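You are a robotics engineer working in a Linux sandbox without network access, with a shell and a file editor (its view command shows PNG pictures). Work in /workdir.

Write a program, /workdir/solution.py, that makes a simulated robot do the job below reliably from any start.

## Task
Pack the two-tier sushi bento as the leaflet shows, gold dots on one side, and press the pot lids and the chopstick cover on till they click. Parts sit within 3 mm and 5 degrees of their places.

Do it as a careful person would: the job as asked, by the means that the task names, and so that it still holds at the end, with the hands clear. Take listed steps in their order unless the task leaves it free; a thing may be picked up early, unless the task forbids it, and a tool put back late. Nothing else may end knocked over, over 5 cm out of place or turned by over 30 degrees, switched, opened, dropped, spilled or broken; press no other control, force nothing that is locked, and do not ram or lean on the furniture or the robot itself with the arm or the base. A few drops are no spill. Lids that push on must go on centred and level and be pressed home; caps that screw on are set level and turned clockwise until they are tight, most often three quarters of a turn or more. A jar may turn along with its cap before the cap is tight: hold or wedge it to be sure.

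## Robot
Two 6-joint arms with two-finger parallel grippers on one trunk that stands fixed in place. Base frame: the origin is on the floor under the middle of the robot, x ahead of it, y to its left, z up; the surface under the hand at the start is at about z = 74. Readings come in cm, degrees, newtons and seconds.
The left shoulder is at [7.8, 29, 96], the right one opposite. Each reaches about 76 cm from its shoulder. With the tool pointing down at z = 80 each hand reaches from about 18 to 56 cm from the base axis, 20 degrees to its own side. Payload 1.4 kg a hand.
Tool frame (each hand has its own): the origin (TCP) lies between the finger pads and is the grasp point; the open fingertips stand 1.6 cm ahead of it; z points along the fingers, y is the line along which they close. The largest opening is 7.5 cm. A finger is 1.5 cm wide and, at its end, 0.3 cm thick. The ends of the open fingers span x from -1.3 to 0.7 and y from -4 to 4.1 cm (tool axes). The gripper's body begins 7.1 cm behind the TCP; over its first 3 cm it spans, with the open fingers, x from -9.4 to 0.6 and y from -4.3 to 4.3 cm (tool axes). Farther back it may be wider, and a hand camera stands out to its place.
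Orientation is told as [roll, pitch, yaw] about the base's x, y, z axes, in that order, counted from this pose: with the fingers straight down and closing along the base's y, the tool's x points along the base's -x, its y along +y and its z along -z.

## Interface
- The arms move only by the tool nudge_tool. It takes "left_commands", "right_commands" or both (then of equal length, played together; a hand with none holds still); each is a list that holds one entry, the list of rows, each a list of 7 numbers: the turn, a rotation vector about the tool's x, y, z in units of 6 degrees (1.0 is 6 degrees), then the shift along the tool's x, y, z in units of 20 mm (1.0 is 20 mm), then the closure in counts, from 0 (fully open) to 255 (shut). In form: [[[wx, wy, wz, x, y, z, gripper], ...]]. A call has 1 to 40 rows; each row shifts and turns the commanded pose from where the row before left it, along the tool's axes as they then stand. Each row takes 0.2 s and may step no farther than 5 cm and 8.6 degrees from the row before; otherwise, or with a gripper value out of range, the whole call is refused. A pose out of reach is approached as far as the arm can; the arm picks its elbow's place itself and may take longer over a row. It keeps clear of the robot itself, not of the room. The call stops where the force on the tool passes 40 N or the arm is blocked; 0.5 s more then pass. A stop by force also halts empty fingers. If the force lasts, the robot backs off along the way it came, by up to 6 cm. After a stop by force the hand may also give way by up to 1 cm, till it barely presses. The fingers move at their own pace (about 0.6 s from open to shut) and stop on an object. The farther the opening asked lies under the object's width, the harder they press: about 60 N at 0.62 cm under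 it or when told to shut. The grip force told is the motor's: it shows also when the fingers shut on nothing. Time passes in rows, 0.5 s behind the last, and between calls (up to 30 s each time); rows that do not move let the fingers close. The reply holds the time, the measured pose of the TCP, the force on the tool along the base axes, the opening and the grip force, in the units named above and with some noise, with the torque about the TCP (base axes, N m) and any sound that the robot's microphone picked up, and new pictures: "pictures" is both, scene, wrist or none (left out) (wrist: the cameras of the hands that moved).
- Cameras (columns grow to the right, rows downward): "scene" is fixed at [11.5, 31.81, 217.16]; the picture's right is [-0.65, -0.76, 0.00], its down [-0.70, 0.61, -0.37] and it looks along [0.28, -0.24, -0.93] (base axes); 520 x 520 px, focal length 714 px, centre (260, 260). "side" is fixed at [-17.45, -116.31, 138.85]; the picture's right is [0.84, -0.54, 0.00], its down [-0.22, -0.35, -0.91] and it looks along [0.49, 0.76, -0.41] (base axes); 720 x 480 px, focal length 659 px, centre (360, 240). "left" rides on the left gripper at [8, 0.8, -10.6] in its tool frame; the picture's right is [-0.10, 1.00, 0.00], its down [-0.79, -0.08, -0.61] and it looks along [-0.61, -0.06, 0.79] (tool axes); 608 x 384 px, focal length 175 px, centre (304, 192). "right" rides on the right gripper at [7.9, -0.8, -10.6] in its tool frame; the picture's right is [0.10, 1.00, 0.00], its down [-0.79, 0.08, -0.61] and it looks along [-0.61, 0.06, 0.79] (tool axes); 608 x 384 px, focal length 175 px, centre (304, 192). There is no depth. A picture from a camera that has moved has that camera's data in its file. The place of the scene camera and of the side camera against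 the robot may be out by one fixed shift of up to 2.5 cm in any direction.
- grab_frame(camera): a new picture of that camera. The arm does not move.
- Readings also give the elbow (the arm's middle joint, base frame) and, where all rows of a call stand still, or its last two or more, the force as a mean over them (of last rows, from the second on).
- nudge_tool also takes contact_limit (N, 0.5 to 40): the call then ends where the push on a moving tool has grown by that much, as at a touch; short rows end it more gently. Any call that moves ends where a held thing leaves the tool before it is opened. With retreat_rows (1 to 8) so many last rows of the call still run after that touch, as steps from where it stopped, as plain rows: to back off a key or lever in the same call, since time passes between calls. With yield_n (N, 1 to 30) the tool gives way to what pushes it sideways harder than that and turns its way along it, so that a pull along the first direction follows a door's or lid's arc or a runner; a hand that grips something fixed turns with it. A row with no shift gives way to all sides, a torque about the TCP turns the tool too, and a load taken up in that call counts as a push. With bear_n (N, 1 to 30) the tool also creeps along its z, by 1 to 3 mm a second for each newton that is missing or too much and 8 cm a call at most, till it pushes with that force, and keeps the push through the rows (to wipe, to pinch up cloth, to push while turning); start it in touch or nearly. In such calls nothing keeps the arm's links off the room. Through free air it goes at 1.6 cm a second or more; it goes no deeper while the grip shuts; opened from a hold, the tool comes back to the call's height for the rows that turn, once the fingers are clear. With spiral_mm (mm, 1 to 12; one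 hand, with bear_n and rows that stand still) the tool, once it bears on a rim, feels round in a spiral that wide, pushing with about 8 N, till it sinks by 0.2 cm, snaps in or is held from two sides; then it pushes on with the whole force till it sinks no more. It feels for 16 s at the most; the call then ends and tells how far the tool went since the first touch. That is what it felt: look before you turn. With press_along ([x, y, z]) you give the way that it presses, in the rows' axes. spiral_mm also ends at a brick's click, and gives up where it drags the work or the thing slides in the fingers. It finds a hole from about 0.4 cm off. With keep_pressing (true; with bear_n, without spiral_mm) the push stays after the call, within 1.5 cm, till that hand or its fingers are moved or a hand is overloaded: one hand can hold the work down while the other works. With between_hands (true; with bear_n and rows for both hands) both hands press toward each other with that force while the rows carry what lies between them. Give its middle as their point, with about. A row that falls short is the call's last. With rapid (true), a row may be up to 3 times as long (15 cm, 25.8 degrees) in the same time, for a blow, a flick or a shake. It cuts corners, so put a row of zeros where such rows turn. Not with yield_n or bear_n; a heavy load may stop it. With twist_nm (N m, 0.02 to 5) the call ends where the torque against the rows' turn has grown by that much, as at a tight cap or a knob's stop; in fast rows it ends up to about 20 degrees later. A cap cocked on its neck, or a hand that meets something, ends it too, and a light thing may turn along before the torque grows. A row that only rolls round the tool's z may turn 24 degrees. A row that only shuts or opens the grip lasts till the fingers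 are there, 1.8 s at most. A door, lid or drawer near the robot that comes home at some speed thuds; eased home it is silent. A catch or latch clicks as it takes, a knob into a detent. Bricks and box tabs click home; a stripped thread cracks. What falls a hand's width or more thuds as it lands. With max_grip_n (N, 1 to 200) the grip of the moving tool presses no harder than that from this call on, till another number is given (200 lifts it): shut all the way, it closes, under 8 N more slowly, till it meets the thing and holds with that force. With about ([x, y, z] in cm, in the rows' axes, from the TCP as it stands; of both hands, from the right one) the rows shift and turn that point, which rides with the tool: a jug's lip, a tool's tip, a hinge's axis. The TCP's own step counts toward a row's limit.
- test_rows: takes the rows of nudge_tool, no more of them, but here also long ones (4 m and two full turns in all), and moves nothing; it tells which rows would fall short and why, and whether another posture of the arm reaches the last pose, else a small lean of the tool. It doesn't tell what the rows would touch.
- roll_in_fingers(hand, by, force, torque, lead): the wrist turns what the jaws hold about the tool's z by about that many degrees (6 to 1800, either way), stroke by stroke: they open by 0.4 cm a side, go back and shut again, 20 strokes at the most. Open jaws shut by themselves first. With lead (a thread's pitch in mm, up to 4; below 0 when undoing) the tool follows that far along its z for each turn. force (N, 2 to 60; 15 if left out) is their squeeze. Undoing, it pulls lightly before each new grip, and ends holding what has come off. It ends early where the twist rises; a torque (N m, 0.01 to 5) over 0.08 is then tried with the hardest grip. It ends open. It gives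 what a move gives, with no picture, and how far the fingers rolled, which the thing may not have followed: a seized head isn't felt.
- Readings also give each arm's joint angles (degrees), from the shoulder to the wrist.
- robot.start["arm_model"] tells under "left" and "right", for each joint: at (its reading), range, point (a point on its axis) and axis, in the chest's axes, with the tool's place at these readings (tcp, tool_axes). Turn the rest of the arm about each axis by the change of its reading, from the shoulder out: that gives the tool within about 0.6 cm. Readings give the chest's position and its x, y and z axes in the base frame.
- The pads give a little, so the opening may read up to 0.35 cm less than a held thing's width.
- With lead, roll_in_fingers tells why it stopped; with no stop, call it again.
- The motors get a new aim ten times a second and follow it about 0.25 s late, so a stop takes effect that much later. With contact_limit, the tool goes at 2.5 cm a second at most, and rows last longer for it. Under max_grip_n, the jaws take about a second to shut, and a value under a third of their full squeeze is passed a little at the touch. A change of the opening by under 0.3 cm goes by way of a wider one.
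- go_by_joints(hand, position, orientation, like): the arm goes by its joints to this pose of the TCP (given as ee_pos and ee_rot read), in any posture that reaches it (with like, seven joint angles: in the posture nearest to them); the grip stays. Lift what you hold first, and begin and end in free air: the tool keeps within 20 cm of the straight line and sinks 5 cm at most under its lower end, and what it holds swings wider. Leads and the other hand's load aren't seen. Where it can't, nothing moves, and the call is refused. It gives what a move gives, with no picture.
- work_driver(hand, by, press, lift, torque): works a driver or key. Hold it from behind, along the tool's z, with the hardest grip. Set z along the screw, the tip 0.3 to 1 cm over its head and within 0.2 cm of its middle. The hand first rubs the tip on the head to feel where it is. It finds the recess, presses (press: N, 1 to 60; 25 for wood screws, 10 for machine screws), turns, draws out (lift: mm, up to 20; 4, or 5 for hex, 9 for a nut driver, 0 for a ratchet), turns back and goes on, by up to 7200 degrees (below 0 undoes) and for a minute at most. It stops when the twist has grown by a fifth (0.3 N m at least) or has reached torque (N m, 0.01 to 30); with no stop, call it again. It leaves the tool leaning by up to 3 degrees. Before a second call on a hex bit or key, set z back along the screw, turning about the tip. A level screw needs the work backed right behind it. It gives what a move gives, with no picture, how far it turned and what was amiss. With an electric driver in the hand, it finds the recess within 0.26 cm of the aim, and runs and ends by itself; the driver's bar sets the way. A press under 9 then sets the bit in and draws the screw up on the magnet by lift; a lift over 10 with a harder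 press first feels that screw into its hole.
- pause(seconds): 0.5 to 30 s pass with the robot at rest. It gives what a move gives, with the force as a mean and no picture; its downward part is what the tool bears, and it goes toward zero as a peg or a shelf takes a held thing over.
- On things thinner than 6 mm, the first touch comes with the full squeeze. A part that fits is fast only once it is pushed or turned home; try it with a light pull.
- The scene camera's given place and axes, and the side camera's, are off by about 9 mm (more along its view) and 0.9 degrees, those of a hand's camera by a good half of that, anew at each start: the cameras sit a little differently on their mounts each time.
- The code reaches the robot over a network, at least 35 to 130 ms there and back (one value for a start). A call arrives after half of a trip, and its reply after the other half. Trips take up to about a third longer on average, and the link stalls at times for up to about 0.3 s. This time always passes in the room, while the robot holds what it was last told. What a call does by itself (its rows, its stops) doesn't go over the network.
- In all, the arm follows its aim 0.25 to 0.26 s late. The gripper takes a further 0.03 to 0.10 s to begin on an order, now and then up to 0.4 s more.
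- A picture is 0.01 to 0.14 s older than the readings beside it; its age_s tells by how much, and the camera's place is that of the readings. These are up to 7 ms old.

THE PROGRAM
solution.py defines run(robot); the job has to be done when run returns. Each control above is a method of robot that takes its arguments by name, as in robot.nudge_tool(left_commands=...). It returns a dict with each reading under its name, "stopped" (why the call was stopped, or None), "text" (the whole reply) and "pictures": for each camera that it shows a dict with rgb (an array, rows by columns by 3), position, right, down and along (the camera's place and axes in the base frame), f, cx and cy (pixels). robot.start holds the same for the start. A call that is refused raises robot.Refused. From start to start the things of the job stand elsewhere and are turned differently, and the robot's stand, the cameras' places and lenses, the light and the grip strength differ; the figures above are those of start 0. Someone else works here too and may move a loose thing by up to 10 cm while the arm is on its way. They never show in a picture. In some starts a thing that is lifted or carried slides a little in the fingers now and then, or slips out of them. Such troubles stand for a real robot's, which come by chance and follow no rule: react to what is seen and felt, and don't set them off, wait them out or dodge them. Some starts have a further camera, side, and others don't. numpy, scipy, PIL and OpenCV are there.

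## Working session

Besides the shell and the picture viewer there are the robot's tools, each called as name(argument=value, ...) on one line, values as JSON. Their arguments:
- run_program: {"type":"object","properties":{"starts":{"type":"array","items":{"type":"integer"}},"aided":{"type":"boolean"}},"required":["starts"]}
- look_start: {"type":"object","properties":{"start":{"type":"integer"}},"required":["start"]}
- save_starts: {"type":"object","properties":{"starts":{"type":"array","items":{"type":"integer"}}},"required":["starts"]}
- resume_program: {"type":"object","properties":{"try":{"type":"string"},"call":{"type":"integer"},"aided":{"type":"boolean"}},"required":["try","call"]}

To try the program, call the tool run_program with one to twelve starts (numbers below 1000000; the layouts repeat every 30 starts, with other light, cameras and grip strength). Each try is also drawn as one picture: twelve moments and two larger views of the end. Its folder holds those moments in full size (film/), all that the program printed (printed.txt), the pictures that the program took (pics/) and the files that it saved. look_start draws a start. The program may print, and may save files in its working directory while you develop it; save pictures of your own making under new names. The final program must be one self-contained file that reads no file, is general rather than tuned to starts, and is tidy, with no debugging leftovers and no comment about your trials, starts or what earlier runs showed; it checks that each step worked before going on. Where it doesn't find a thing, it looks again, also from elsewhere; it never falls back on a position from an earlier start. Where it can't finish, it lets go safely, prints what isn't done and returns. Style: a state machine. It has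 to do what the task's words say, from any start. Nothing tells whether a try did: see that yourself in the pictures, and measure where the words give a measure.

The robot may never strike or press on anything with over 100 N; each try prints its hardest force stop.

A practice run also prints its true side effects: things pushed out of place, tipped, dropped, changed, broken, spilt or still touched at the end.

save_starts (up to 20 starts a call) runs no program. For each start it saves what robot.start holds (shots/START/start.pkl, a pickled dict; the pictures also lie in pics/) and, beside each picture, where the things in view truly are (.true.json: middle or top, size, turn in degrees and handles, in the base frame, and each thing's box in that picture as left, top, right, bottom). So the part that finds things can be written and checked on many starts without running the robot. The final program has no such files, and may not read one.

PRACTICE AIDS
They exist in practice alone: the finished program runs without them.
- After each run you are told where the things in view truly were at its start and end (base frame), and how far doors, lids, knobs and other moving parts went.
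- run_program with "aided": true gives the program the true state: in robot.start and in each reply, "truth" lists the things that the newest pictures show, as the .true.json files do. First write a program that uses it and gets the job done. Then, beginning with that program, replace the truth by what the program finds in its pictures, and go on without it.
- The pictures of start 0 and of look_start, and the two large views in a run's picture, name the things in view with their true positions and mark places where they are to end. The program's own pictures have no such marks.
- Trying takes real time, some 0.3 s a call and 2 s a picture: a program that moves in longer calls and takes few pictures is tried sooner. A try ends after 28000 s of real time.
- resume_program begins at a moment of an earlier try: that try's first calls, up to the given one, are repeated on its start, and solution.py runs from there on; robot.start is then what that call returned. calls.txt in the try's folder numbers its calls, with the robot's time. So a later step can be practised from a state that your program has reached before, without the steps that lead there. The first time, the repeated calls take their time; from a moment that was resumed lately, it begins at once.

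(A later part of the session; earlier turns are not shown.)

```bash
cd /workdir && cat m/g_space.py
```

```text
# -------------------------------------------------------------------------------- the work space

SHELF_BOX = box((-20, 16), (-45, 45), (TABLE, 88))
SHELF = Body([SHELF_BOX])
WHOLE_TABLE = np.array([16.0, -95.0]), np.array([90.0, 55.0])
SWEEP = [(42, -62), (60, -50), (36, -35), (42, -5), (62, 5), (38, 18)]


class Workspace:
    """The table with its parts, the arms and the cameras: looks, finds things and finds ways."""

    def __init__(self, robot):
        self.robot, self.model = robot, Model()
        self.arms = self.right, self.left = Arm(robot, self.model, 'right'), Arm(robot, self.model, 'left')
        picture = robot.start['pictures']['scene']
        self.overhead = Node(self.model, None, camera_pose(picture), spread(1.8, 2.0, 1.0, 1.0))
        self.overhead_gain = colour_gain([picture])
        self.scene, self.recent = None, []

    # Room to move

    def gaps(self, body, pose, reach, ignore=(), hollows=True):
        """The gaps, up to reach, between a body at this pose and the things about it, with or
        without their hollows, and its height over the table."""
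        corners = place(pose, body.corners)
        low, high = corners.min(0) - reach, corners.max(0) + reach
        gaps = [SHELF.gap(body, pose, reach)]
        for part in self.model.parts:
            at, margin = part.world(), 1.5 if part.kind is LEAFLET else 0.0
            near = (np.maximum(low - at[:3, 3], at[:3, 3] - high) < part.kind.radius + part.kind.height).all()
            if near and part not in ignore and not isinstance(part.parent, Tool):
                other = part.kind.body if hollows else part.kind.hull
                gaps.append(other.gap(body, inverse(at) @ pose, reach + margin) - margin)
        return np.array(gaps), low[2] + reach - TABLE

    def room(self, arm, pose, reach):
        """How much room, up to reach, the hand and what it holds have with the tool at this pose.
        The height over the table counts half, as unknown things may lie there."""
        bodies = [(hand_body(round(max(arm.width, arm.opening), 1)), pose)]
        if arm.held:
            bodies.append((arm.held.kind.hull, pose @ arm.held.pose))
        gaps = [self.gaps(body, at, reach, hollows=False) for body, at in bodies]
        return min(min(between.min(), (above - 0.6) / 2) for between, above in gaps)

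    def hover(self, arm, pose, least=3.0):
        """The lowest pose above this one that has room all round."""
        for height in np.arange(least, 14, 0.5):
            if self.room(arm, shift(z=height) @ pose, 1.4) >= 1.3:
                break
        return shift(z=height) @ pose

    def lift(self, arm):
        """Takes the hand straight up till it has room."""
        if self.room(arm, arm.pose(), 1.2) < 1.1:
            arm.slide(self.hover(arm, arm.pose(), 0.5), 0.7)

    def route(self, arm, end):
        """Joint angles by way of which the arm gets through free air to these. The farther it is
        from the start and from the end, the more room it keeps."""
        start = arm.tool.angles
        ends = [arm.tool.pose_at(q) for q in (start, end)]
        rooms = [self.room(arm, pose, 3.0) - 0.3 for pose in ends]

        def free(q, growth):
            pose = arm.tool.pose_at(q)
            needs = [room + growth * (miss(pose, near)[0] + miss(pose, near)[2] / 8) for room, near in zip(rooms, ends)]
            return self.room(arm, pose, 2.6) >= min(2.5, *needs)

        for growth, pull, rise in product((0.3, 0.0), (0, 15, 30), (0, 2, 4, 7, 10, 14, 18)):
            height = min(pose[2, 3] for pose in ends) + rise
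            above = [within_range(arm.tool.angles_for(shift(z=max(height - pose[2, 3], 0)) @ pose)) for pose in ends]
            middle = within_range((above[0] + above[1]) / 2 + pull * np.array([0, -1, 1.2, -0.2, 0, 0]))
            way = [start, above[0], middle, above[1], end]
            between = (q for a, b in zip(way, way[1:]) for q in np.linspace(a, b, 2 + int(np.abs(b - a).max() / 2))[1:])
            if all(free(q, growth) for q in between):
                log('  route', growth, pull, rise)  #D
                return way[1:]
        raise Trouble(f'no free way for the {arm.side} arm')

    def travel(self, arm, pose):
        for other in self.arms:
            if other is not arm:
                self.park(other)
        self.lift(arm)
        arm.swing(self.route(arm, within_range(arm.tool.angles_for(pose))))

    def park(self, arm, angles=None):
        angles = REST[arm.side] if angles is None else angles
        if np.abs(arm.tool.angles - angles).max() > 5:
            self.lift(arm)
            arm.swing(self.route(arm, angles))

    # Looking

    def look(self, arm, *wanted):
        return self.observe(arm, arm.picture(), [part for part in wanted if part])

    def observe(self, arm, picture, wanted):
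        """Corrects the model by the parts near a hand's camera, the wanted ones first. Tells for
        each of those what track tells."""
        view, model = arm.view(picture), self.model
        for part in {*wanted, *(each.base() for each in wanted)} - {arm.held}:
            model.loosen(part, spread(0.03, 0, 0, 0.2))
        results = [(track_held if part is arm.held else track)(model, view, arm.camera, part) for part in wanted]
        for part in model.parts:
            middle = place(inverse(arm.camera.world()), part.world()[None, :3, 3])[0]
            near = middle[2] > 0 and norm(middle) < 18 + 1.5 * part.kind.radius
            if near and part.kind.outlines and part not in wanted and part is not arm.held:
                notice(model, view, arm.camera, part)
        view.pose = arm.camera.world()
        self.recent = self.recent[-5:] + [view]
        snap(self, view, arm.camera, wanted, results)  #D
        return results

    def viewpoint(self, arm, point, distance, spin=0.0, side=0.0):
        """A pose from which the hand's camera sees a point from about this far."""
        bearing = math.degrees(math.atan2(point[1] - arm.foot[1], point[0] - arm.foot[0]))
        choices = [(farther, tilt) for farther in (0, 3, 6, 10, 15, 22, 30) for tilt in (0, 12, 24, 36, 48, -15, -30)]
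        for farther, tilt in sorted(choices, key=lambda choice: choice[0] + (choice[1] / 15) ** 2):
            sight = (distance + farther) * np.array([0.26, 0, -0.97]) + [-8, 0, 10.6]
            pose = upright(*point, bearing) @ turn('y', -tilt) @ turn('x', side) @ turn('z', spin) @ DOWN @ shift(*sight)
            hidden = SHELF_BOX.hides((pose @ arm.camera.pose)[:3, 3], point[None], 2.0)[0] and point[0] > 18
            if np.isfinite(strain(arm.tool.angles_for(pose))) and not hidden and self.room(arm, pose, 3.0) >= 2.4:
                return pose
        return None

    def nearest_arm(self, point):
        return min(self.arms, key=lambda arm: norm(point[:2] - arm.foot))

    def look_from_above(self):
        for arm in self.arms:
            self.park(arm, ASIDE)
        picture = self.robot.grab_frame(camera='scene')['pictures']['scene']
        self.scene = View(picture, self.overhead_gain, self.overhead.world())

    def calibrate(self, arm, part, kinds):
        """Learns an arm's errors, and its camera's mount and colours, from views of a large part;
        they also tell which of these kinds it is."""
        shots = []
        for distance, spin, side in ((27, 0, 0), (25, 30, 8), (22, 70, 0), (20, 15, -10), (23, -30, 8), (21, -70, 0),
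                                     (19, -15, -8), (25, 0, 15)):
            pose = self.viewpoint(arm, part.world()[:3, 3] + 2 * UP, distance, spin, side)
            if pose is not None:
                self.travel(arm, pose)
                shots.append((arm.picture(), arm.reply))
        if len(shots) < 4:
            raise Trouble(f'the {arm.side} camera cannot get near the {part}')
        self.learn(arm, part, kinds, shots)

    def learn(self, arm, part, kinds, shots):
        self.model.loosen(part, spread(3, 0, 0, 5))
        pictures = [picture for picture, _ in shots]
        arm.gain = colour_gain(pictures)
        if not fit_fingers(self.model, pictures, arm.gain, arm.camera, arm.width):
            raise Trouble(f'the {arm.side} camera does not see its fingers')
        results = {kind: [] for kind in kinds}
        for picture, reply in shots:
            arm.take(reply)
            for part.kind in kinds:
                results[part.kind].append(measure(self.model, arm.view(picture), arm.camera, part))
        scores = {kind: np.mean([fit.share / (1 + surprise / 25) for fit, surprise in results[kind]]) for kind in kinds}
        part.kind = max(kinds, key=scores.get)
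        log('scores', arm.side, [(kind.name, round(score, 2)) for kind, score in scores.items()])  #D
        if scores[part.kind] < 0.4:
            raise Trouble(f'the {arm.side} camera does not make out the {part}')
        steps = np.array([fit.step for fit, _ in results[part.kind]]) / spread(1, 1, 3, 3)
        for k in np.argsort(norm(steps - np.median(steps, 0))):
            arm.take(shots[k][1])
            view = arm.view(pictures[k])
            track(self.model, view, arm.camera, part)
            view.pose = arm.camera.world()
            self.recent = self.recent[-7:] + [view]
            snap(self, view, arm.camera, [part], [])  #D
        arm.take(shots[-1][1])
        log('errors', arm.side, arm.tool.errors)  #D

    # Finding things

    def candidates(self, kind, views, count=1):
        """The best places for a part of this kind in what the known parts leave free of the views."""
        self.scene.pose = self.overhead.world()
        yaws = np.arange(-125, -54, 2.5) if kind is LEAFLET else np.arange(0, 180, 3) if kind.radius > 6 else None
        low = np.maximum(WHOLE_TABLE[0], (28, -99) if kind.radius > 11 else -99)
        return search([view.without(self.model.parts) for view in views], kind, rest_height(kind), low, WHOLE_TABLE[1], yaws, count)

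    def add(self, kind, hit):
        log('found', kind.name, np.array(hit))  #D
        return Part(self.model, kind, upright(hit.x, hit.y, rest_height(kind), hit.yaw),
                    rest_spread(kind) + spread(2.5 if kind.large else 0.5, 0, 0, 0))

    def register(self, part):
        """Corrects the overhead camera and a large part by each other."""
        track(self.model, self.scene, self.overhead, part)

    def lose(self, part):
        self.model.parts.remove(part)

    def find(self, kind, count, views):
        """Adds up to so many parts of a kind to the model."""
        return [self.add(kind, hit) for hit in self.candidates(kind, views, count) if hit.score > 0.15]

    def refresh(self, kinds):
        """Brings the model up to date from above; kinds lists the parts that should lie about."""
        self.look_from_above()
        for part in [part for part in self.model.parts if part.parent is None and part.kind.outlines]:
            x, y, z = part.world()[:3, 3]
            if part.kind.large:
                self.register(part)
            elif part.kind is not CHOPSTICK and search([self.scene], part.kind, z, (x - 1, y - 1), (x + 1, y + 1))[0].score < 0.1:
                self.lose(part)
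        self.complete(kinds)

    def complete(self, kinds):
        """Adds the parts of these kinds that the model lacks and that show from above."""
        for kind in sorted(dict.fromkeys(kinds), key=lambda kind: kind is CHOPSTICK):
            lacking = kinds.count(kind) - sum(part.kind is kind for part in self.model.parts)
            if lacking > 0:
                self.find(kind, lacking, [self.scene])

    def sweep(self):
        """Gives views of the whole table: one from above, then some through the hands' cameras."""
        self.look_from_above()
        yield self.scene
        for point in np.c_[SWEEP, np.full(len(SWEEP), TABLE)]:
            arm = self.nearest_arm(point)
            pose = self.viewpoint(arm, point, 26)
            if pose is not None:
                self.travel(arm, pose)
                self.look(arm)
                yield self.recent[-1]

    def seek(self, kind):
        """Searches the table for one more part of a kind, and makes sure of it by a close look."""
        wrong = []
        for view in self.sweep():
            for hit in self.candidates(kind, [view], 3):
                if hit.score > 0.15 and all(math.dist(hit[1:3], spot) > 2 for spot in wrong):
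                    part = self.add(kind, hit)
                    if self.identify(part):
                        return part
                    self.lose(part)
                    wrong.append(hit[1:3])
        return None

    def identify(self, part, host=None):
        """Takes a close look at a part, from both sides if that is needed to tell which way round it lies."""
        for side, spin in ((0, 0), (1, 0), (-1, 0), (1, 40), (-1, -40), (1, -40), (-1, 40)):
            point = place(part.world(), np.array([[0, side * part.kind.radius, part.kind.height / 2]]))[0]
            arm = self.nearest_arm(point)
            self.lift(arm)
            if not arm.held:
                arm.opening = WIDEST
            pose = self.viewpoint(arm, point, 15 + part.kind.height, spin)
            if pose is None:
                continue
            self.travel(arm, pose)
            seen = self.look(arm, host, part)[-1]
            if seen is False:
                return False
            if seen and (part.kind.mark is None or part.facing > 0.9):
                return True
        return False

    def free_spots(self, part, seat):
        """Poses on bare table in which a part can be set down on its way to a seat."""
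        self.look_from_above()
        xs, ys = (np.arange(a, b, 0.5, np.float32) for a, b in zip(*WHOLE_TABLE))
        bare = ground_map([self.scene], ('table', 'sheen'), [TABLE], xs, ys)[0]
        bare = (cv2.medianBlur(bare, 3) > 0.5).astype(np.uint8)
        inside, plans = np.zeros_like(bare), []
        for other in self.model.parts:
            plans.append(((place(other.world(), other.kind.body.corners)[:, :2] - WHOLE_TABLE[0]) * 2).astype(np.int32))
            cv2.fillConvexPoly(bare, cv2.convexHull(plans[-1]), int(other is part))
        cv2.fillConvexPoly(inside, cv2.convexHull(np.vstack(plans)), 1)
        room = cv2.distanceTransform(bare * inside, cv2.DIST_L2, 5) / 2
        grid = np.stack(np.meshgrid(xs, ys), -1)
        feet = [self.nearest_arm(pose[:3, 3]).foot for pose in (part.world(), seat)]
        cost = np.maximum(*(np.abs(norm(grid - foot) - 42) for foot in feet)) + 4 * np.maximum(part.kind.radius + 3 - room, 0)
        cost[room < part.kind.radius + 0.8] = np.inf
        spots = []
        for _ in range(4):
            spot = grid.reshape(-1, 2)[cost.argmin()]
            if np.isfinite(cost.min()):
                spots += [upright(*spot, TABLE, yaw) for yaw in np.arange(0, part.kind.period or 1, 30)]
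            cost[norm(grid - spot) < 5] = np.inf
        return spots

    # Holding

    def take_hold(self, arm, part, grasp):
        """Fixes a part to a hand whose fingers have shut on it and so have centred it."""
        part.spin(yaw_of(inverse(part.world()) @ nearest_turn(part.kind.period, part.world(), arm.pose() @ inverse(grasp.pose))))
        self.model.hand_over(part, arm.tool)
        part.pose = pose_of(step_of(part.pose @ grasp.pose) * [1, 0, 1, 0, 1, 0]) @ inverse(grasp.pose)
        self.model.loosen(part, spread(0.06, 0.06, 1.5, 1.5))
        arm.held = part

    def let_go(self, arm, host):
        """Opens the fingers just enough, and takes them straight up."""
        self.model.hand_over(arm.held, host)
        self.model.loosen(arm.held, spread(0.15, 0.15, 2, 2))
        arm.held = None
        arm.open(arm.width + 0.8)
        arm.rise(2.0)
        self.lift(arm)

    def drop(self, arm, floor):
        """Takes a part that has left the fingers to lie somewhere under them, at about this height."""
        part, arm.held = arm.held, None
        pose = part.world()
        part.put(None, upright(*pose[:2, 3], floor, yaw_of(pose)), spread(1.5, 0.5, 8, 15))

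    # Planning

    def poke(self, arm, point):
        """The steepest pose in easy reach that has the fingertips at this point."""
        bearing = math.degrees(math.atan2(point[1] - arm.foot[1], point[0] - arm.foot[0]))
        pitches = np.array([8, 15, 22, 30, 38, 46])
        tools = upright(*point, bearing) @ turn('y', -pitches) @ DOWN @ shift(z=-FINGERTIP)
        return tools[np.argmin(strain(arm.tool.angles_for(shift(z=2) @ tools)) + (pitches / 20) ** 2)]

    def effort(self, arm, part, pose, grasp, spare, limit=np.inf):
        """The least cost, and the tool's pose for it, of holding a part so at this pose, in any
        turn that leaves the part as it is. spare is how much wider than the part the fingers open."""
        tools = pose @ part.kind.turns @ grasp.pose
        costs = (strain(arm.tool.angles_for(tools)) + strain(arm.tool.angles_for(shift(z=3.0) @ tools))) / 2
        ignore = () if np.allclose(pose, part.world()) and not grasp.rough else (part,)
        best = limit, None
        for k in np.argsort(costs):
            if costs[k] >= best[0]:
                break
            tool = shift(z=spare / 2 * abs(tools[k, 2, 1])) @ tools[k]
            gaps, above = self.gaps(hand_body(round(min(grasp.width + spare, WIDEST), 1)), tool, 0.6, ignore)
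            cost = costs[k] + 4 * np.square(1 - gaps / 0.6).sum()
            if gaps.min() > 0.08 and above > (-0.2 if grasp.rough else 0.08) and cost < best[0]:
                best = cost, tools[k]
        return best if best[1] is not None else (np.inf, None)

    def best_grasp(self, arm, part, start, end, final, limit=np.inf):
        """The cost and the grasp with which an arm best takes a part from one pose to another. For the
        final move the hand should be steep, as its camera then sees best where the part goes."""
        best = limit, None
        for grasp in part.kind.grasps:
            cost = grasp.cost
            if final:
                cost += np.inf if grasp.rough else (max(lean_of(grasp.pose @ DOWN) - 15, 0) / 10) ** 2
            for at, held, spare in ((start, grasp.reaching(), 1.6), (end, grasp, 0.8)):
                if cost < best[0]:
                    cost += self.effort(arm, part, at, held, spare, best[0] - cost)[0]
            if cost < best[0]:
                best = cost, grasp
        return best if best[1] else (np.inf, None)
```

```bash
cd /workdir && cat m/h_task.py
```

```text
# -------------------------------------------------------------------------------------- the job

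# A step puts a part of some kind on its seat in the frame of the host, through close fits that begin at
# some height over the seat and have so much play along its x and y. A part with a push is pressed on till it clicks.
Step = namedtuple('Step', 'kind host seat gates push', defaults=((), 0.0))
Gate = namedtuple('Gate', 'height play')
# A move takes a part to a seat; with no host, that is a free spot from where another move can take it on.
Move = namedtuple('Move', 'cost arm grasp host seat')

UPPER_FLOOR = FOOT + FLOOR
SLOT, RIM, RING = [Gate(3.8, (0.3, 0)), Gate(2.85, (0, 0.09))], [Gate(FOOT, (0.1, 0.1))], [Gate(0.5, (0.15, 0.15))]
STEPS = [
    *(Step(DIVIDER, BLACK_TIER, upright(x, 0, FLOOR, 90), SLOT) for x in (SLOT_X, -SLOT_X)),
    *(Step(MAKI[filling], BLACK_TIER, shift(x, y, FLOOR))
      for filling, x in (('carrot', -CELL_X), ('avocado', 0), ('cabbage', CELL_X)) for y in (ROW_Y, -ROW_Y)),
    Step(RED_TIER, BLACK_TIER, shift(z=TIER_HEIGHT - FOOT), RIM),
    Step(DIVIDER, RED_TIER, upright(SLOT_X, 0, UPPER_FLOOR, 90), SLOT),
    Step(CHILLI_POT, RED_TIER, shift(CELL_X, ROW_Y, UPPER_FLOOR), RING),
    Step(PEANUT_POT, RED_TIER, shift(CELL_X, -ROW_Y, UPPER_FLOOR), RING),
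    *(Step(POT_LID, pot, shift(z=1.6), [Gate(0.6, (0.12, 0.12))], 25) for pot in (CHILLI_POT, PEANUT_POT)),
    Step(ROLL, RED_TIER, shift(-6.3, 0, UPPER_FLOOR)),
    Step(BALL, RED_TIER, shift(-0.6, 0, UPPER_FLOOR)),
    Step(LID, RED_TIER, shift(z=TIER_HEIGHT), RIM),
    *(Step(CHOPSTICK, LID, shift(0, y, CRADLE_BED), [Gate(1.2, (0, 0.2))]) for y in (CRADLE_Y, -CRADLE_Y)),
    Step(COVER, LID, shift(z=PLATE_TOP), [Gate(1.6, (0.15, 0.15))], 34),
]
KINDS = [step.kind for step in STEPS]
NUDGES = np.array([(1, 0), (-1, 0), (0, 1), (0, -1), (1, 1), (-1, -1), (1, -1), (-1, 1), (2, 0), (-2, 0), (0, 2), (0, -2)])
PATIENCE = 8


class State(Enum):
    SURVEY = auto()
    CHOOSE = auto()
    SEARCH = auto()
    LOCATE = auto()
    PLAN = auto()
    APPROACH = auto()
    GRASP = auto()
    CARRY = auto()
    SET_DOWN = auto()
    RELEASE = auto()
    PRESS = auto()
    CHECK = auto()
    INSPECT = auto()
    RECOVER = auto()
    PUT_BACK = auto()
    FINISH = auto()
    DONE = auto()


class Job:
    """The state machine. Each state is a method that returns the next state."""

    def __init__(self, robot):
        self.robot, self.space = robot, Workspace(robot)
        self.model = self.space.model
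        self.placed, self.uncovered = [None] * len(STEPS), []
        self.troubles, self.redone = [[] for _ in STEPS], [0] * len(STEPS)
        self.index, self.part, self.move, self.origin, self.clicks = 0, None, None, None, 0

    def run(self, state):
        while state is not State.DONE:
            state = checkpoint(self, state)  #D
            try:
                state = getattr(self, state.name.lower())()
            except (Trouble, self.robot.Refused, np.linalg.LinAlgError) as trouble:
                log('TROUBLE', trouble)  #D
                state = self.after(state, trouble)
        if not all(self.placed):
            print('Not done:', ', '.join(step.kind.name for step, part in zip(STEPS, self.placed) if not part))
            print('Because', self.troubles[self.index][-1])

    def after(self, state, trouble):
        """The state that follows some trouble."""
        self.troubles[self.index].append(str(trouble))
        if not self.given_up():
            return State.SURVEY if state is State.SURVEY else State.RECOVER
        if state is State.FINISH:
            return State.DONE
        return State.PUT_BACK if state is not State.PUT_BACK and self.move and self.move.arm.held else State.FINISH

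    def given_up(self):
        return len(self.troubles[self.index]) > PATIENCE or self.redone[self.index] > 4

    @property
    def step(self):
        return STEPS[self.index]

    def parts(self, kind):
        return [part for part in self.model.parts if part.kind is kind]

    def seat(self, step):
        return self.parts(step.host)[0].world() @ step.seat

    def goal(self, offset=(0, 0)):
        """Where the present move is to leave the part."""
        return nearest_turn(self.part.kind.period, frame(self.move.host) @ self.move.seat @ shift(*offset), self.part.world())

    def grip(self):
        """Where the tool has to be to grasp the part."""
        grasp = self.move.grasp.reaching()
        return nearest_turn(self.part.kind.period, self.part.world(), self.move.arm.pose() @ inverse(grasp.pose)) @ grasp.pose

    def holding(self):
        """Whether the fingers stand as wide as the part."""
        return max(self.move.grasp.width - 0.6, 0.1) < self.move.arm.width < self.move.grasp.width + 0.6

    def sits(self, index, within):
        """Measures by sight whether the part of a step sits in its place."""
        step, part = STEPS[index], self.placed[index]
        host = self.parts(step.host)[0]
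        if not self.space.identify(part, host):
            return False
        seat = nearest_turn(part.kind.period, self.seat(step), part.world())
        log('CHECK', part, step_of(inverse(seat) @ part.world()) * [1, 1, 1, 57, 57, 57])  #D
        if abs(miss(part.world(), seat)[1]) > 0.3 or lean_of(part.world()) > (1.5 if part.kind.large else 6):
            return False
        self.model.lay_flat(part, host, step.seat)
        aside, _, turned = miss(part.world(), nearest_turn(part.kind.period, self.seat(step), part.world()))
        log('  flat', step_of(inverse(self.seat(step)) @ part.world())[:2], '%.2f %.1f' % (aside, turned))  #D
        compare(self.space, [part, host])  #D
        return aside < (0.45 if step.gates else within) and turned < 18 * within

    def undo(self, index):
        """Marks a step as still to be done."""
        self.index, self.placed[index] = index, None
        self.redone[index] += 1
        if self.given_up():
            raise Trouble(f'the {self.step.kind.name} does not stay in its place')

    # States

    def survey(self):
        """Finds everything from above, and learns the errors of arms and cameras."""
        space = self.space
        space.look_from_above()
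        self.model.parts.clear()
        space.find(LEAFLET, 1, [space.scene])
        dark = space.add(BLACK_TIER, min(space.candidates(LID, [space.scene], 2), key=lambda hit: abs(hit.y)))
        space.calibrate(space.right, dark, (BLACK_TIER, LID))
        space.register(dark)
        for kind in (LID if dark.kind is BLACK_TIER else BLACK_TIER, RED_TIER, COVER):
            for part in space.find(kind, 1, [space.scene] + space.recent):
                space.register(part)
        space.complete(KINDS)
        snap(space, space.scene, space.overhead, [], [])  #D
        space.calibrate(space.left, dark, (dark.kind,))
        if not any(map(space.identify, self.parts(BLACK_TIER))):
            raise Trouble('the black tier is not to be found')
        return State.CHOOSE

    def choose(self):
        """Takes up the first step that is not done, with the part for it that lies nearest to its seat."""
        if all(self.placed):
            return State.FINISH
        self.index = self.placed.index(None)
        if self.step.kind.large and self.uncovered:
            return State.INSPECT
        loose = [part for part in self.parts(self.step.kind) if part not in self.placed]
        if not loose:
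            return State.SEARCH
        self.part = min(loose, key=lambda part: miss(part.world(), self.seat(self.step))[0])
        return State.LOCATE

    def search(self):
        """Looks all over the table for a part that is not where it was."""
        self.part = self.space.seek(self.step.kind)
        if not self.part:
            raise Trouble(f'the {self.step.kind.name} is not to be found')
        return State.PLAN

    def locate(self):
        if not self.space.identify(self.part):
            self.space.lose(self.part)
            raise Trouble(f'the {self.part} is not where it was')
        return State.PLAN

    def plan(self):
        """Chooses the arm and the grasp, and a spot to set the part down on the way if one move will not do."""
        space, part, seat = self.space, self.part, self.seat(self.step)
        moves, detour = [], 20 if part.kind is DIVIDER else 8 if part.kind.large else 2.5
        for arm in space.arms:
            cost, grasp = space.best_grasp(arm, part, part.world(), seat, True)
            moves.append(Move(cost, arm, grasp, self.parts(self.step.host)[0], self.step.seat))
        self.move = min(moves, key=lambda move: move.cost)
        if self.move.cost > detour + 1.5:
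            for spot in space.free_spots(part, seat):
                onward = detour + min(space.best_grasp(arm, part, spot, seat, True, self.move.cost)[0] for arm in space.arms)
                for arm in space.arms:
                    cost, grasp = space.best_grasp(arm, part, part.world(), spot, False, self.move.cost - onward)
                    if cost + onward < self.move.cost:
                        self.move = Move(cost + onward, arm, grasp, None, spot)
        if self.move.grasp is None:
            raise Trouble(f'the {part} is out of reach')
        log('move', part, self.move.arm.side, '%.1f' % self.move.cost, self.move.host, step_of(self.move.grasp.pose @ DOWN) * [1, 1, 1, 57, 57, 57])  #D
        return State.APPROACH

    def approach(self):
        """Brings the open fingers about the part; where one of them is lower, it comes down well clear of the part."""
        space, part, (_, arm, grasp, _, _) = self.space, self.part, self.move
        planned = space.effort(arm, part, part.world(), grasp.reaching(), 1.6)[1]
        if planned is None:
            raise Trouble(f'the {part} is out of reach')
        closing = planned[:3, 1]
        clear = shift(*-1.3 * closing[:2] * closing[2])
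        arm.opening = min(grasp.width + 1.6, WIDEST)
        space.travel(arm, space.hover(arm, clear @ planned))
        for height in (min(part.kind.height, 2.5) + 0.3, 0):
            if not space.look(arm, part)[0] or miss(self.grip(), planned)[0] > 2:
                raise Trouble(f'the {part} is not where it was')
            arm.settle(shift(z=miss(arm.pose(), self.grip())[1]) @ clear @ self.grip(), 0.15, 1.0)
            arm.descend(clear @ self.grip(), height)
            if miss(arm.pose(), self.grip())[1] > height + 0.5 + abs(closing[2]):
                raise Trouble(f'the fingers met something on their way to the {part}')
        return State.GRASP

    def grasp(self):
        """Shuts the fingers, lifts the part a little and makes sure that it has come along."""
        space, part, (_, arm, grasp, _, _) = self.space, self.part, self.move
        space.look(arm, part)
        if not arm.settle(self.grip(), 0.08, 0.15):
            arm.slide(self.grip())
        arm.shut(part.kind.squeeze)
        log('width', arm.width, grasp.width, arm.reply[arm.side + '_gripper_force'], step_of(inverse(self.grip()) @ arm.pose()) * [1, 1, 1, 57, 57, 57])  #D
        if not self.holding():
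            raise Trouble(f'the fingers missed the {part}')
        space.take_hold(arm, part, grasp)
        self.origin = arm.pose()
        arm.rise(2.0)
        seen = space.look(arm, part)[0]
        if (seen is False and grasp.width < 1) or not self.holding():
            raise Trouble(f'the {part} has not come along')
        log('in hand', step_of(part.pose @ grasp.pose) * [1, 1, 1, 57, 57, 57])  #D
        return State.CARRY

    def carry(self):
        """Takes the part over its seat; a large one stays high, so that it does not hide its host."""
        space, part, (_, arm, grasp, host, seat) = self.space, self.part, self.move
        tool = space.effort(arm, part, frame(host) @ seat, grasp._replace(pose=inverse(part.pose)), 0.8)[1]
        if tool is None:
            tool = space.effort(arm, part, frame(host) @ seat, grasp, 0.8)[1]
        if tool is None:
            raise Trouble(f'the {part} cannot be set down as it is held')
        space.travel(arm, space.hover(arm, tool, 7 if part.kind.large else 2))
        return State.SET_DOWN

    def watch(self):
        """Looks at the held part and its host, and tells how far the part is from its goal."""
        seen = self.space.look(self.move.arm, self.part, self.move.host)
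        if not self.holding():
            raise Trouble(f'the {self.part} is not in the hand')
        if self.move.host and seen[1] is False:
            raise Trouble(f'the {self.move.host} is not where it was')
        return miss(self.part.world(), self.goal())

    def align(self, offset, height, within):
        """Brings the held part to this height over its seat, by sight; tells whether it got there."""
        arm, part = self.move.arm, self.part
        for _ in range(5):
            self.watch()
            tool = self.goal(offset) @ inverse(part.pose)
            aside, above, turned = miss(part.world(), self.goal(offset))
            log('  align %.2f: %.2f %.2f %.1f' % (height, aside, above, turned))  #D
            error, low = aside + turned * DEG * part.kind.radius / 3, above < height + 0.3
            if error < within and low:
                break
            if error > 0.3 and not low:
                arm.settle(shift(z=above) @ tool, 0.15, 0.5)
            if not arm.descend(tool, height if above < height + 4 else height + 2):
                return False
            if above < height + 4 and not arm.settle(shift(z=height) @ tool, within * 0.6, 0.15):
                return False
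            if error < 2 * within and low:
                break
        return True

    def enter(self, gate, offset):
        """Lowers the held part through a close fit; where it meets an edge it is lifted and tried a little
        aside. Gives the offset at which it went in."""
        arm, part, last = self.move.arm, self.part, gate is self.step.gates[-1]
        nudges = [nudge * gate.play for nudge in NUDGES if (nudge * gate.play != 0).sum() == (nudge != 0).sum()]
        for nudge in [0, 0] + nudges[:8]:
            if self.align(offset + nudge, gate.height + (0.5 if part.kind.radius > 6 else 0.35), 0.1):
                tool = self.goal(offset + nudge) @ inverse(part.pose)
                arm.descend(tool, gate.height - (0.2 if last else 0.55), 0.3)
                if last:
                    arm.descend(tool, -1.0)
            if last and self.step.push and arm.clicks == self.clicks:
                arm.push(place(part.pose, part.kind.height * UP[None])[0], 10, gate.height + 0.3)
            height = self.watch()[1]
            log('  seated?', offset + nudge, step_of(inverse(self.goal()) @ part.world()) * [1, 1, 1, 57, 57, 57], arm.clicks - self.clicks)  #D
            deep = gate.height - 0.25 if self.step.push or not last else min(gate.height / 2 + 0.03, 0.6)
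            if height < deep or (self.step.push and arm.clicks > self.clicks):
                return offset + nudge
            arm.rise(max(gate.height - height, 0) + 1.0)
        raise Trouble(f'the {part} does not go in')

    def set_down(self):
        """Lowers the part onto its seat. One that has no close fit there is then slid to its exact place."""
        (_, arm, _, host, seat), part = self.move, self.part
        self.clicks, offset = arm.clicks, np.zeros(2)
        if host and self.step.gates:
            for gate in self.step.gates:
                offset = self.enter(gate, offset)
            return State.RELEASE
        if self.align(offset, 0.35, 0.1 if host else 0.4):
            arm.descend(self.goal() @ inverse(part.pose), -1.0, 0.4)
        height = self.watch()[1]
        log('  seated?', step_of(inverse(self.goal()) @ part.world()) * [1, 1, 1, 57, 57, 57])  #D
        if height > (0.45 if host else 1.0):
            raise Trouble(f'the {part} meets something on its way down')
        if host:
            self.model.lay_flat(part, host, seat)
            for _ in range(3):
                aside, _, turned = miss(part.world(), self.goal())
                log('  shove %.2f %.1f' % (aside, turned))  #D
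                if aside < 0.1 and turned < 2:
                    break
                arm.settle(shift(z=0.05) @ self.goal() @ inverse(part.pose), 0.06, 0.1)
                self.watch()
        return State.RELEASE

    def release(self):
        arm, host = self.move.arm, self.move.host
        self.space.let_go(arm, host)
        if host is None:
            return State.LOCATE
        return State.PRESS if self.step.push and arm.clicks == self.clicks else State.CHECK

    def press(self):
        """Presses the part home with the shut fingers."""
        space, part, arm = self.space, self.part, self.move.arm
        space.identify(part, self.move.host)
        log('before press', step_of(inverse(self.goal()) @ part.world()) * [1, 1, 1, 57, 57, 57])  #D
        for x in (0, 7, -7) if part.kind.large else (0,):
            top = np.array([[x, 0, part.kind.height]])
            tool = space.poke(arm, place(part.world(), top)[0])
            arm.shut(20)
            space.travel(arm, space.hover(arm, tool, 2))
            space.look(arm, self.move.host, part)
            tool = space.poke(arm, place(part.world(), top)[0])
            arm.descend(tool, 0.5)
            arm.settle(shift(z=0.5) @ tool, 0.1, 0.2)
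            arm.descend(tool, -1.0, 0.4)
            arm.push(FINGERTIP * UP, self.step.push, 1.5)
            log('pressed', miss(arm.pose(), tool), arm.clicks - self.clicks)  #D
            arm.rise(2.0)
            if arm.clicks > self.clicks:
                break
        return State.CHECK

    def check(self):
        """Accepts the step if its part has clicked, or sits well."""
        self.placed[self.index] = self.part
        if self.step.push:
            self.sits(self.index, 0.27)  #D
            if self.move.arm.clicks == self.clicks:
                self.undo(self.index)
        elif self.sits(self.index, 0.2 if self.redone[self.index] < 2 else 0.27):
            self.uncovered.append(self.index)
        else:
            self.undo(self.index)
        return State.CHOOSE

    def inspect(self):
        """Makes sure that the parts have stayed in their places, before they are covered."""
        while self.uncovered:
            index = self.uncovered[-1]
            well = len(self.placed[index].family()) > 1 or self.sits(index, 0.27)
            self.uncovered.pop()
            if not well:
                self.undo(index)
                break
        return State.CHOOSE

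    def recover(self):
        """Gets the hands clear, and finds out what has moved."""
        space, arm = self.space, self.move and self.move.arm
        if arm and arm.held and not self.holding():
            seat = self.seat(self.step)
            inside = self.parts(BLACK_TIER)[0].kind.hull.distance(
                place(inverse(self.parts(BLACK_TIER)[0].world()), arm.held.world()[None, :3, 3]) * [1, 1, 0], 1) < 0.5
            space.drop(arm, seat[2, 3] if inside else rest_height(self.part.kind))
            arm.open(self.move.grasp.width + 0.8)
            if space.identify(self.part):
                return State.PLAN
            space.lose(self.part)
        elif arm and not arm.held and not arm.opening:
            arm.open(arm.width + 1.0)
        if arm and arm.held and len(self.troubles[self.index]) % 3 == 0 and self.part.kind is not DIVIDER:
            return State.PUT_BACK
        space.refresh(KINDS)
        if arm and arm.held:
            if self.move.host and not space.identify(self.move.host):
                raise Trouble(f'the {self.move.host} is not to be found')
            return State.CARRY
        return State.CHOOSE

    def put_back(self):
        """Lays the held part down where it was taken from."""
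        space, arm = self.space, self.move.arm
        space.travel(arm, space.hover(arm, self.origin, 2))
        arm.settle(shift(z=miss(arm.pose(), self.origin)[1]) @ self.origin, 0.1, 0.5)
        arm.descend(self.origin, -0.5)
        space.let_go(arm, None)
        return State.FINISH if self.given_up() else State.LOCATE

    def finish(self):
        """Takes the hands clear; what one still holds is first lowered till it rests."""
        for arm in self.space.arms:
            if arm.held:
                arm.descend(arm.pose(), TABLE - arm.held.world()[2, 3] - 0.5)
                self.space.let_go(arm, None)
            self.space.park(arm)
        return State.DONE


def run(robot):
    Job(robot).run(State.SURVEY)
```

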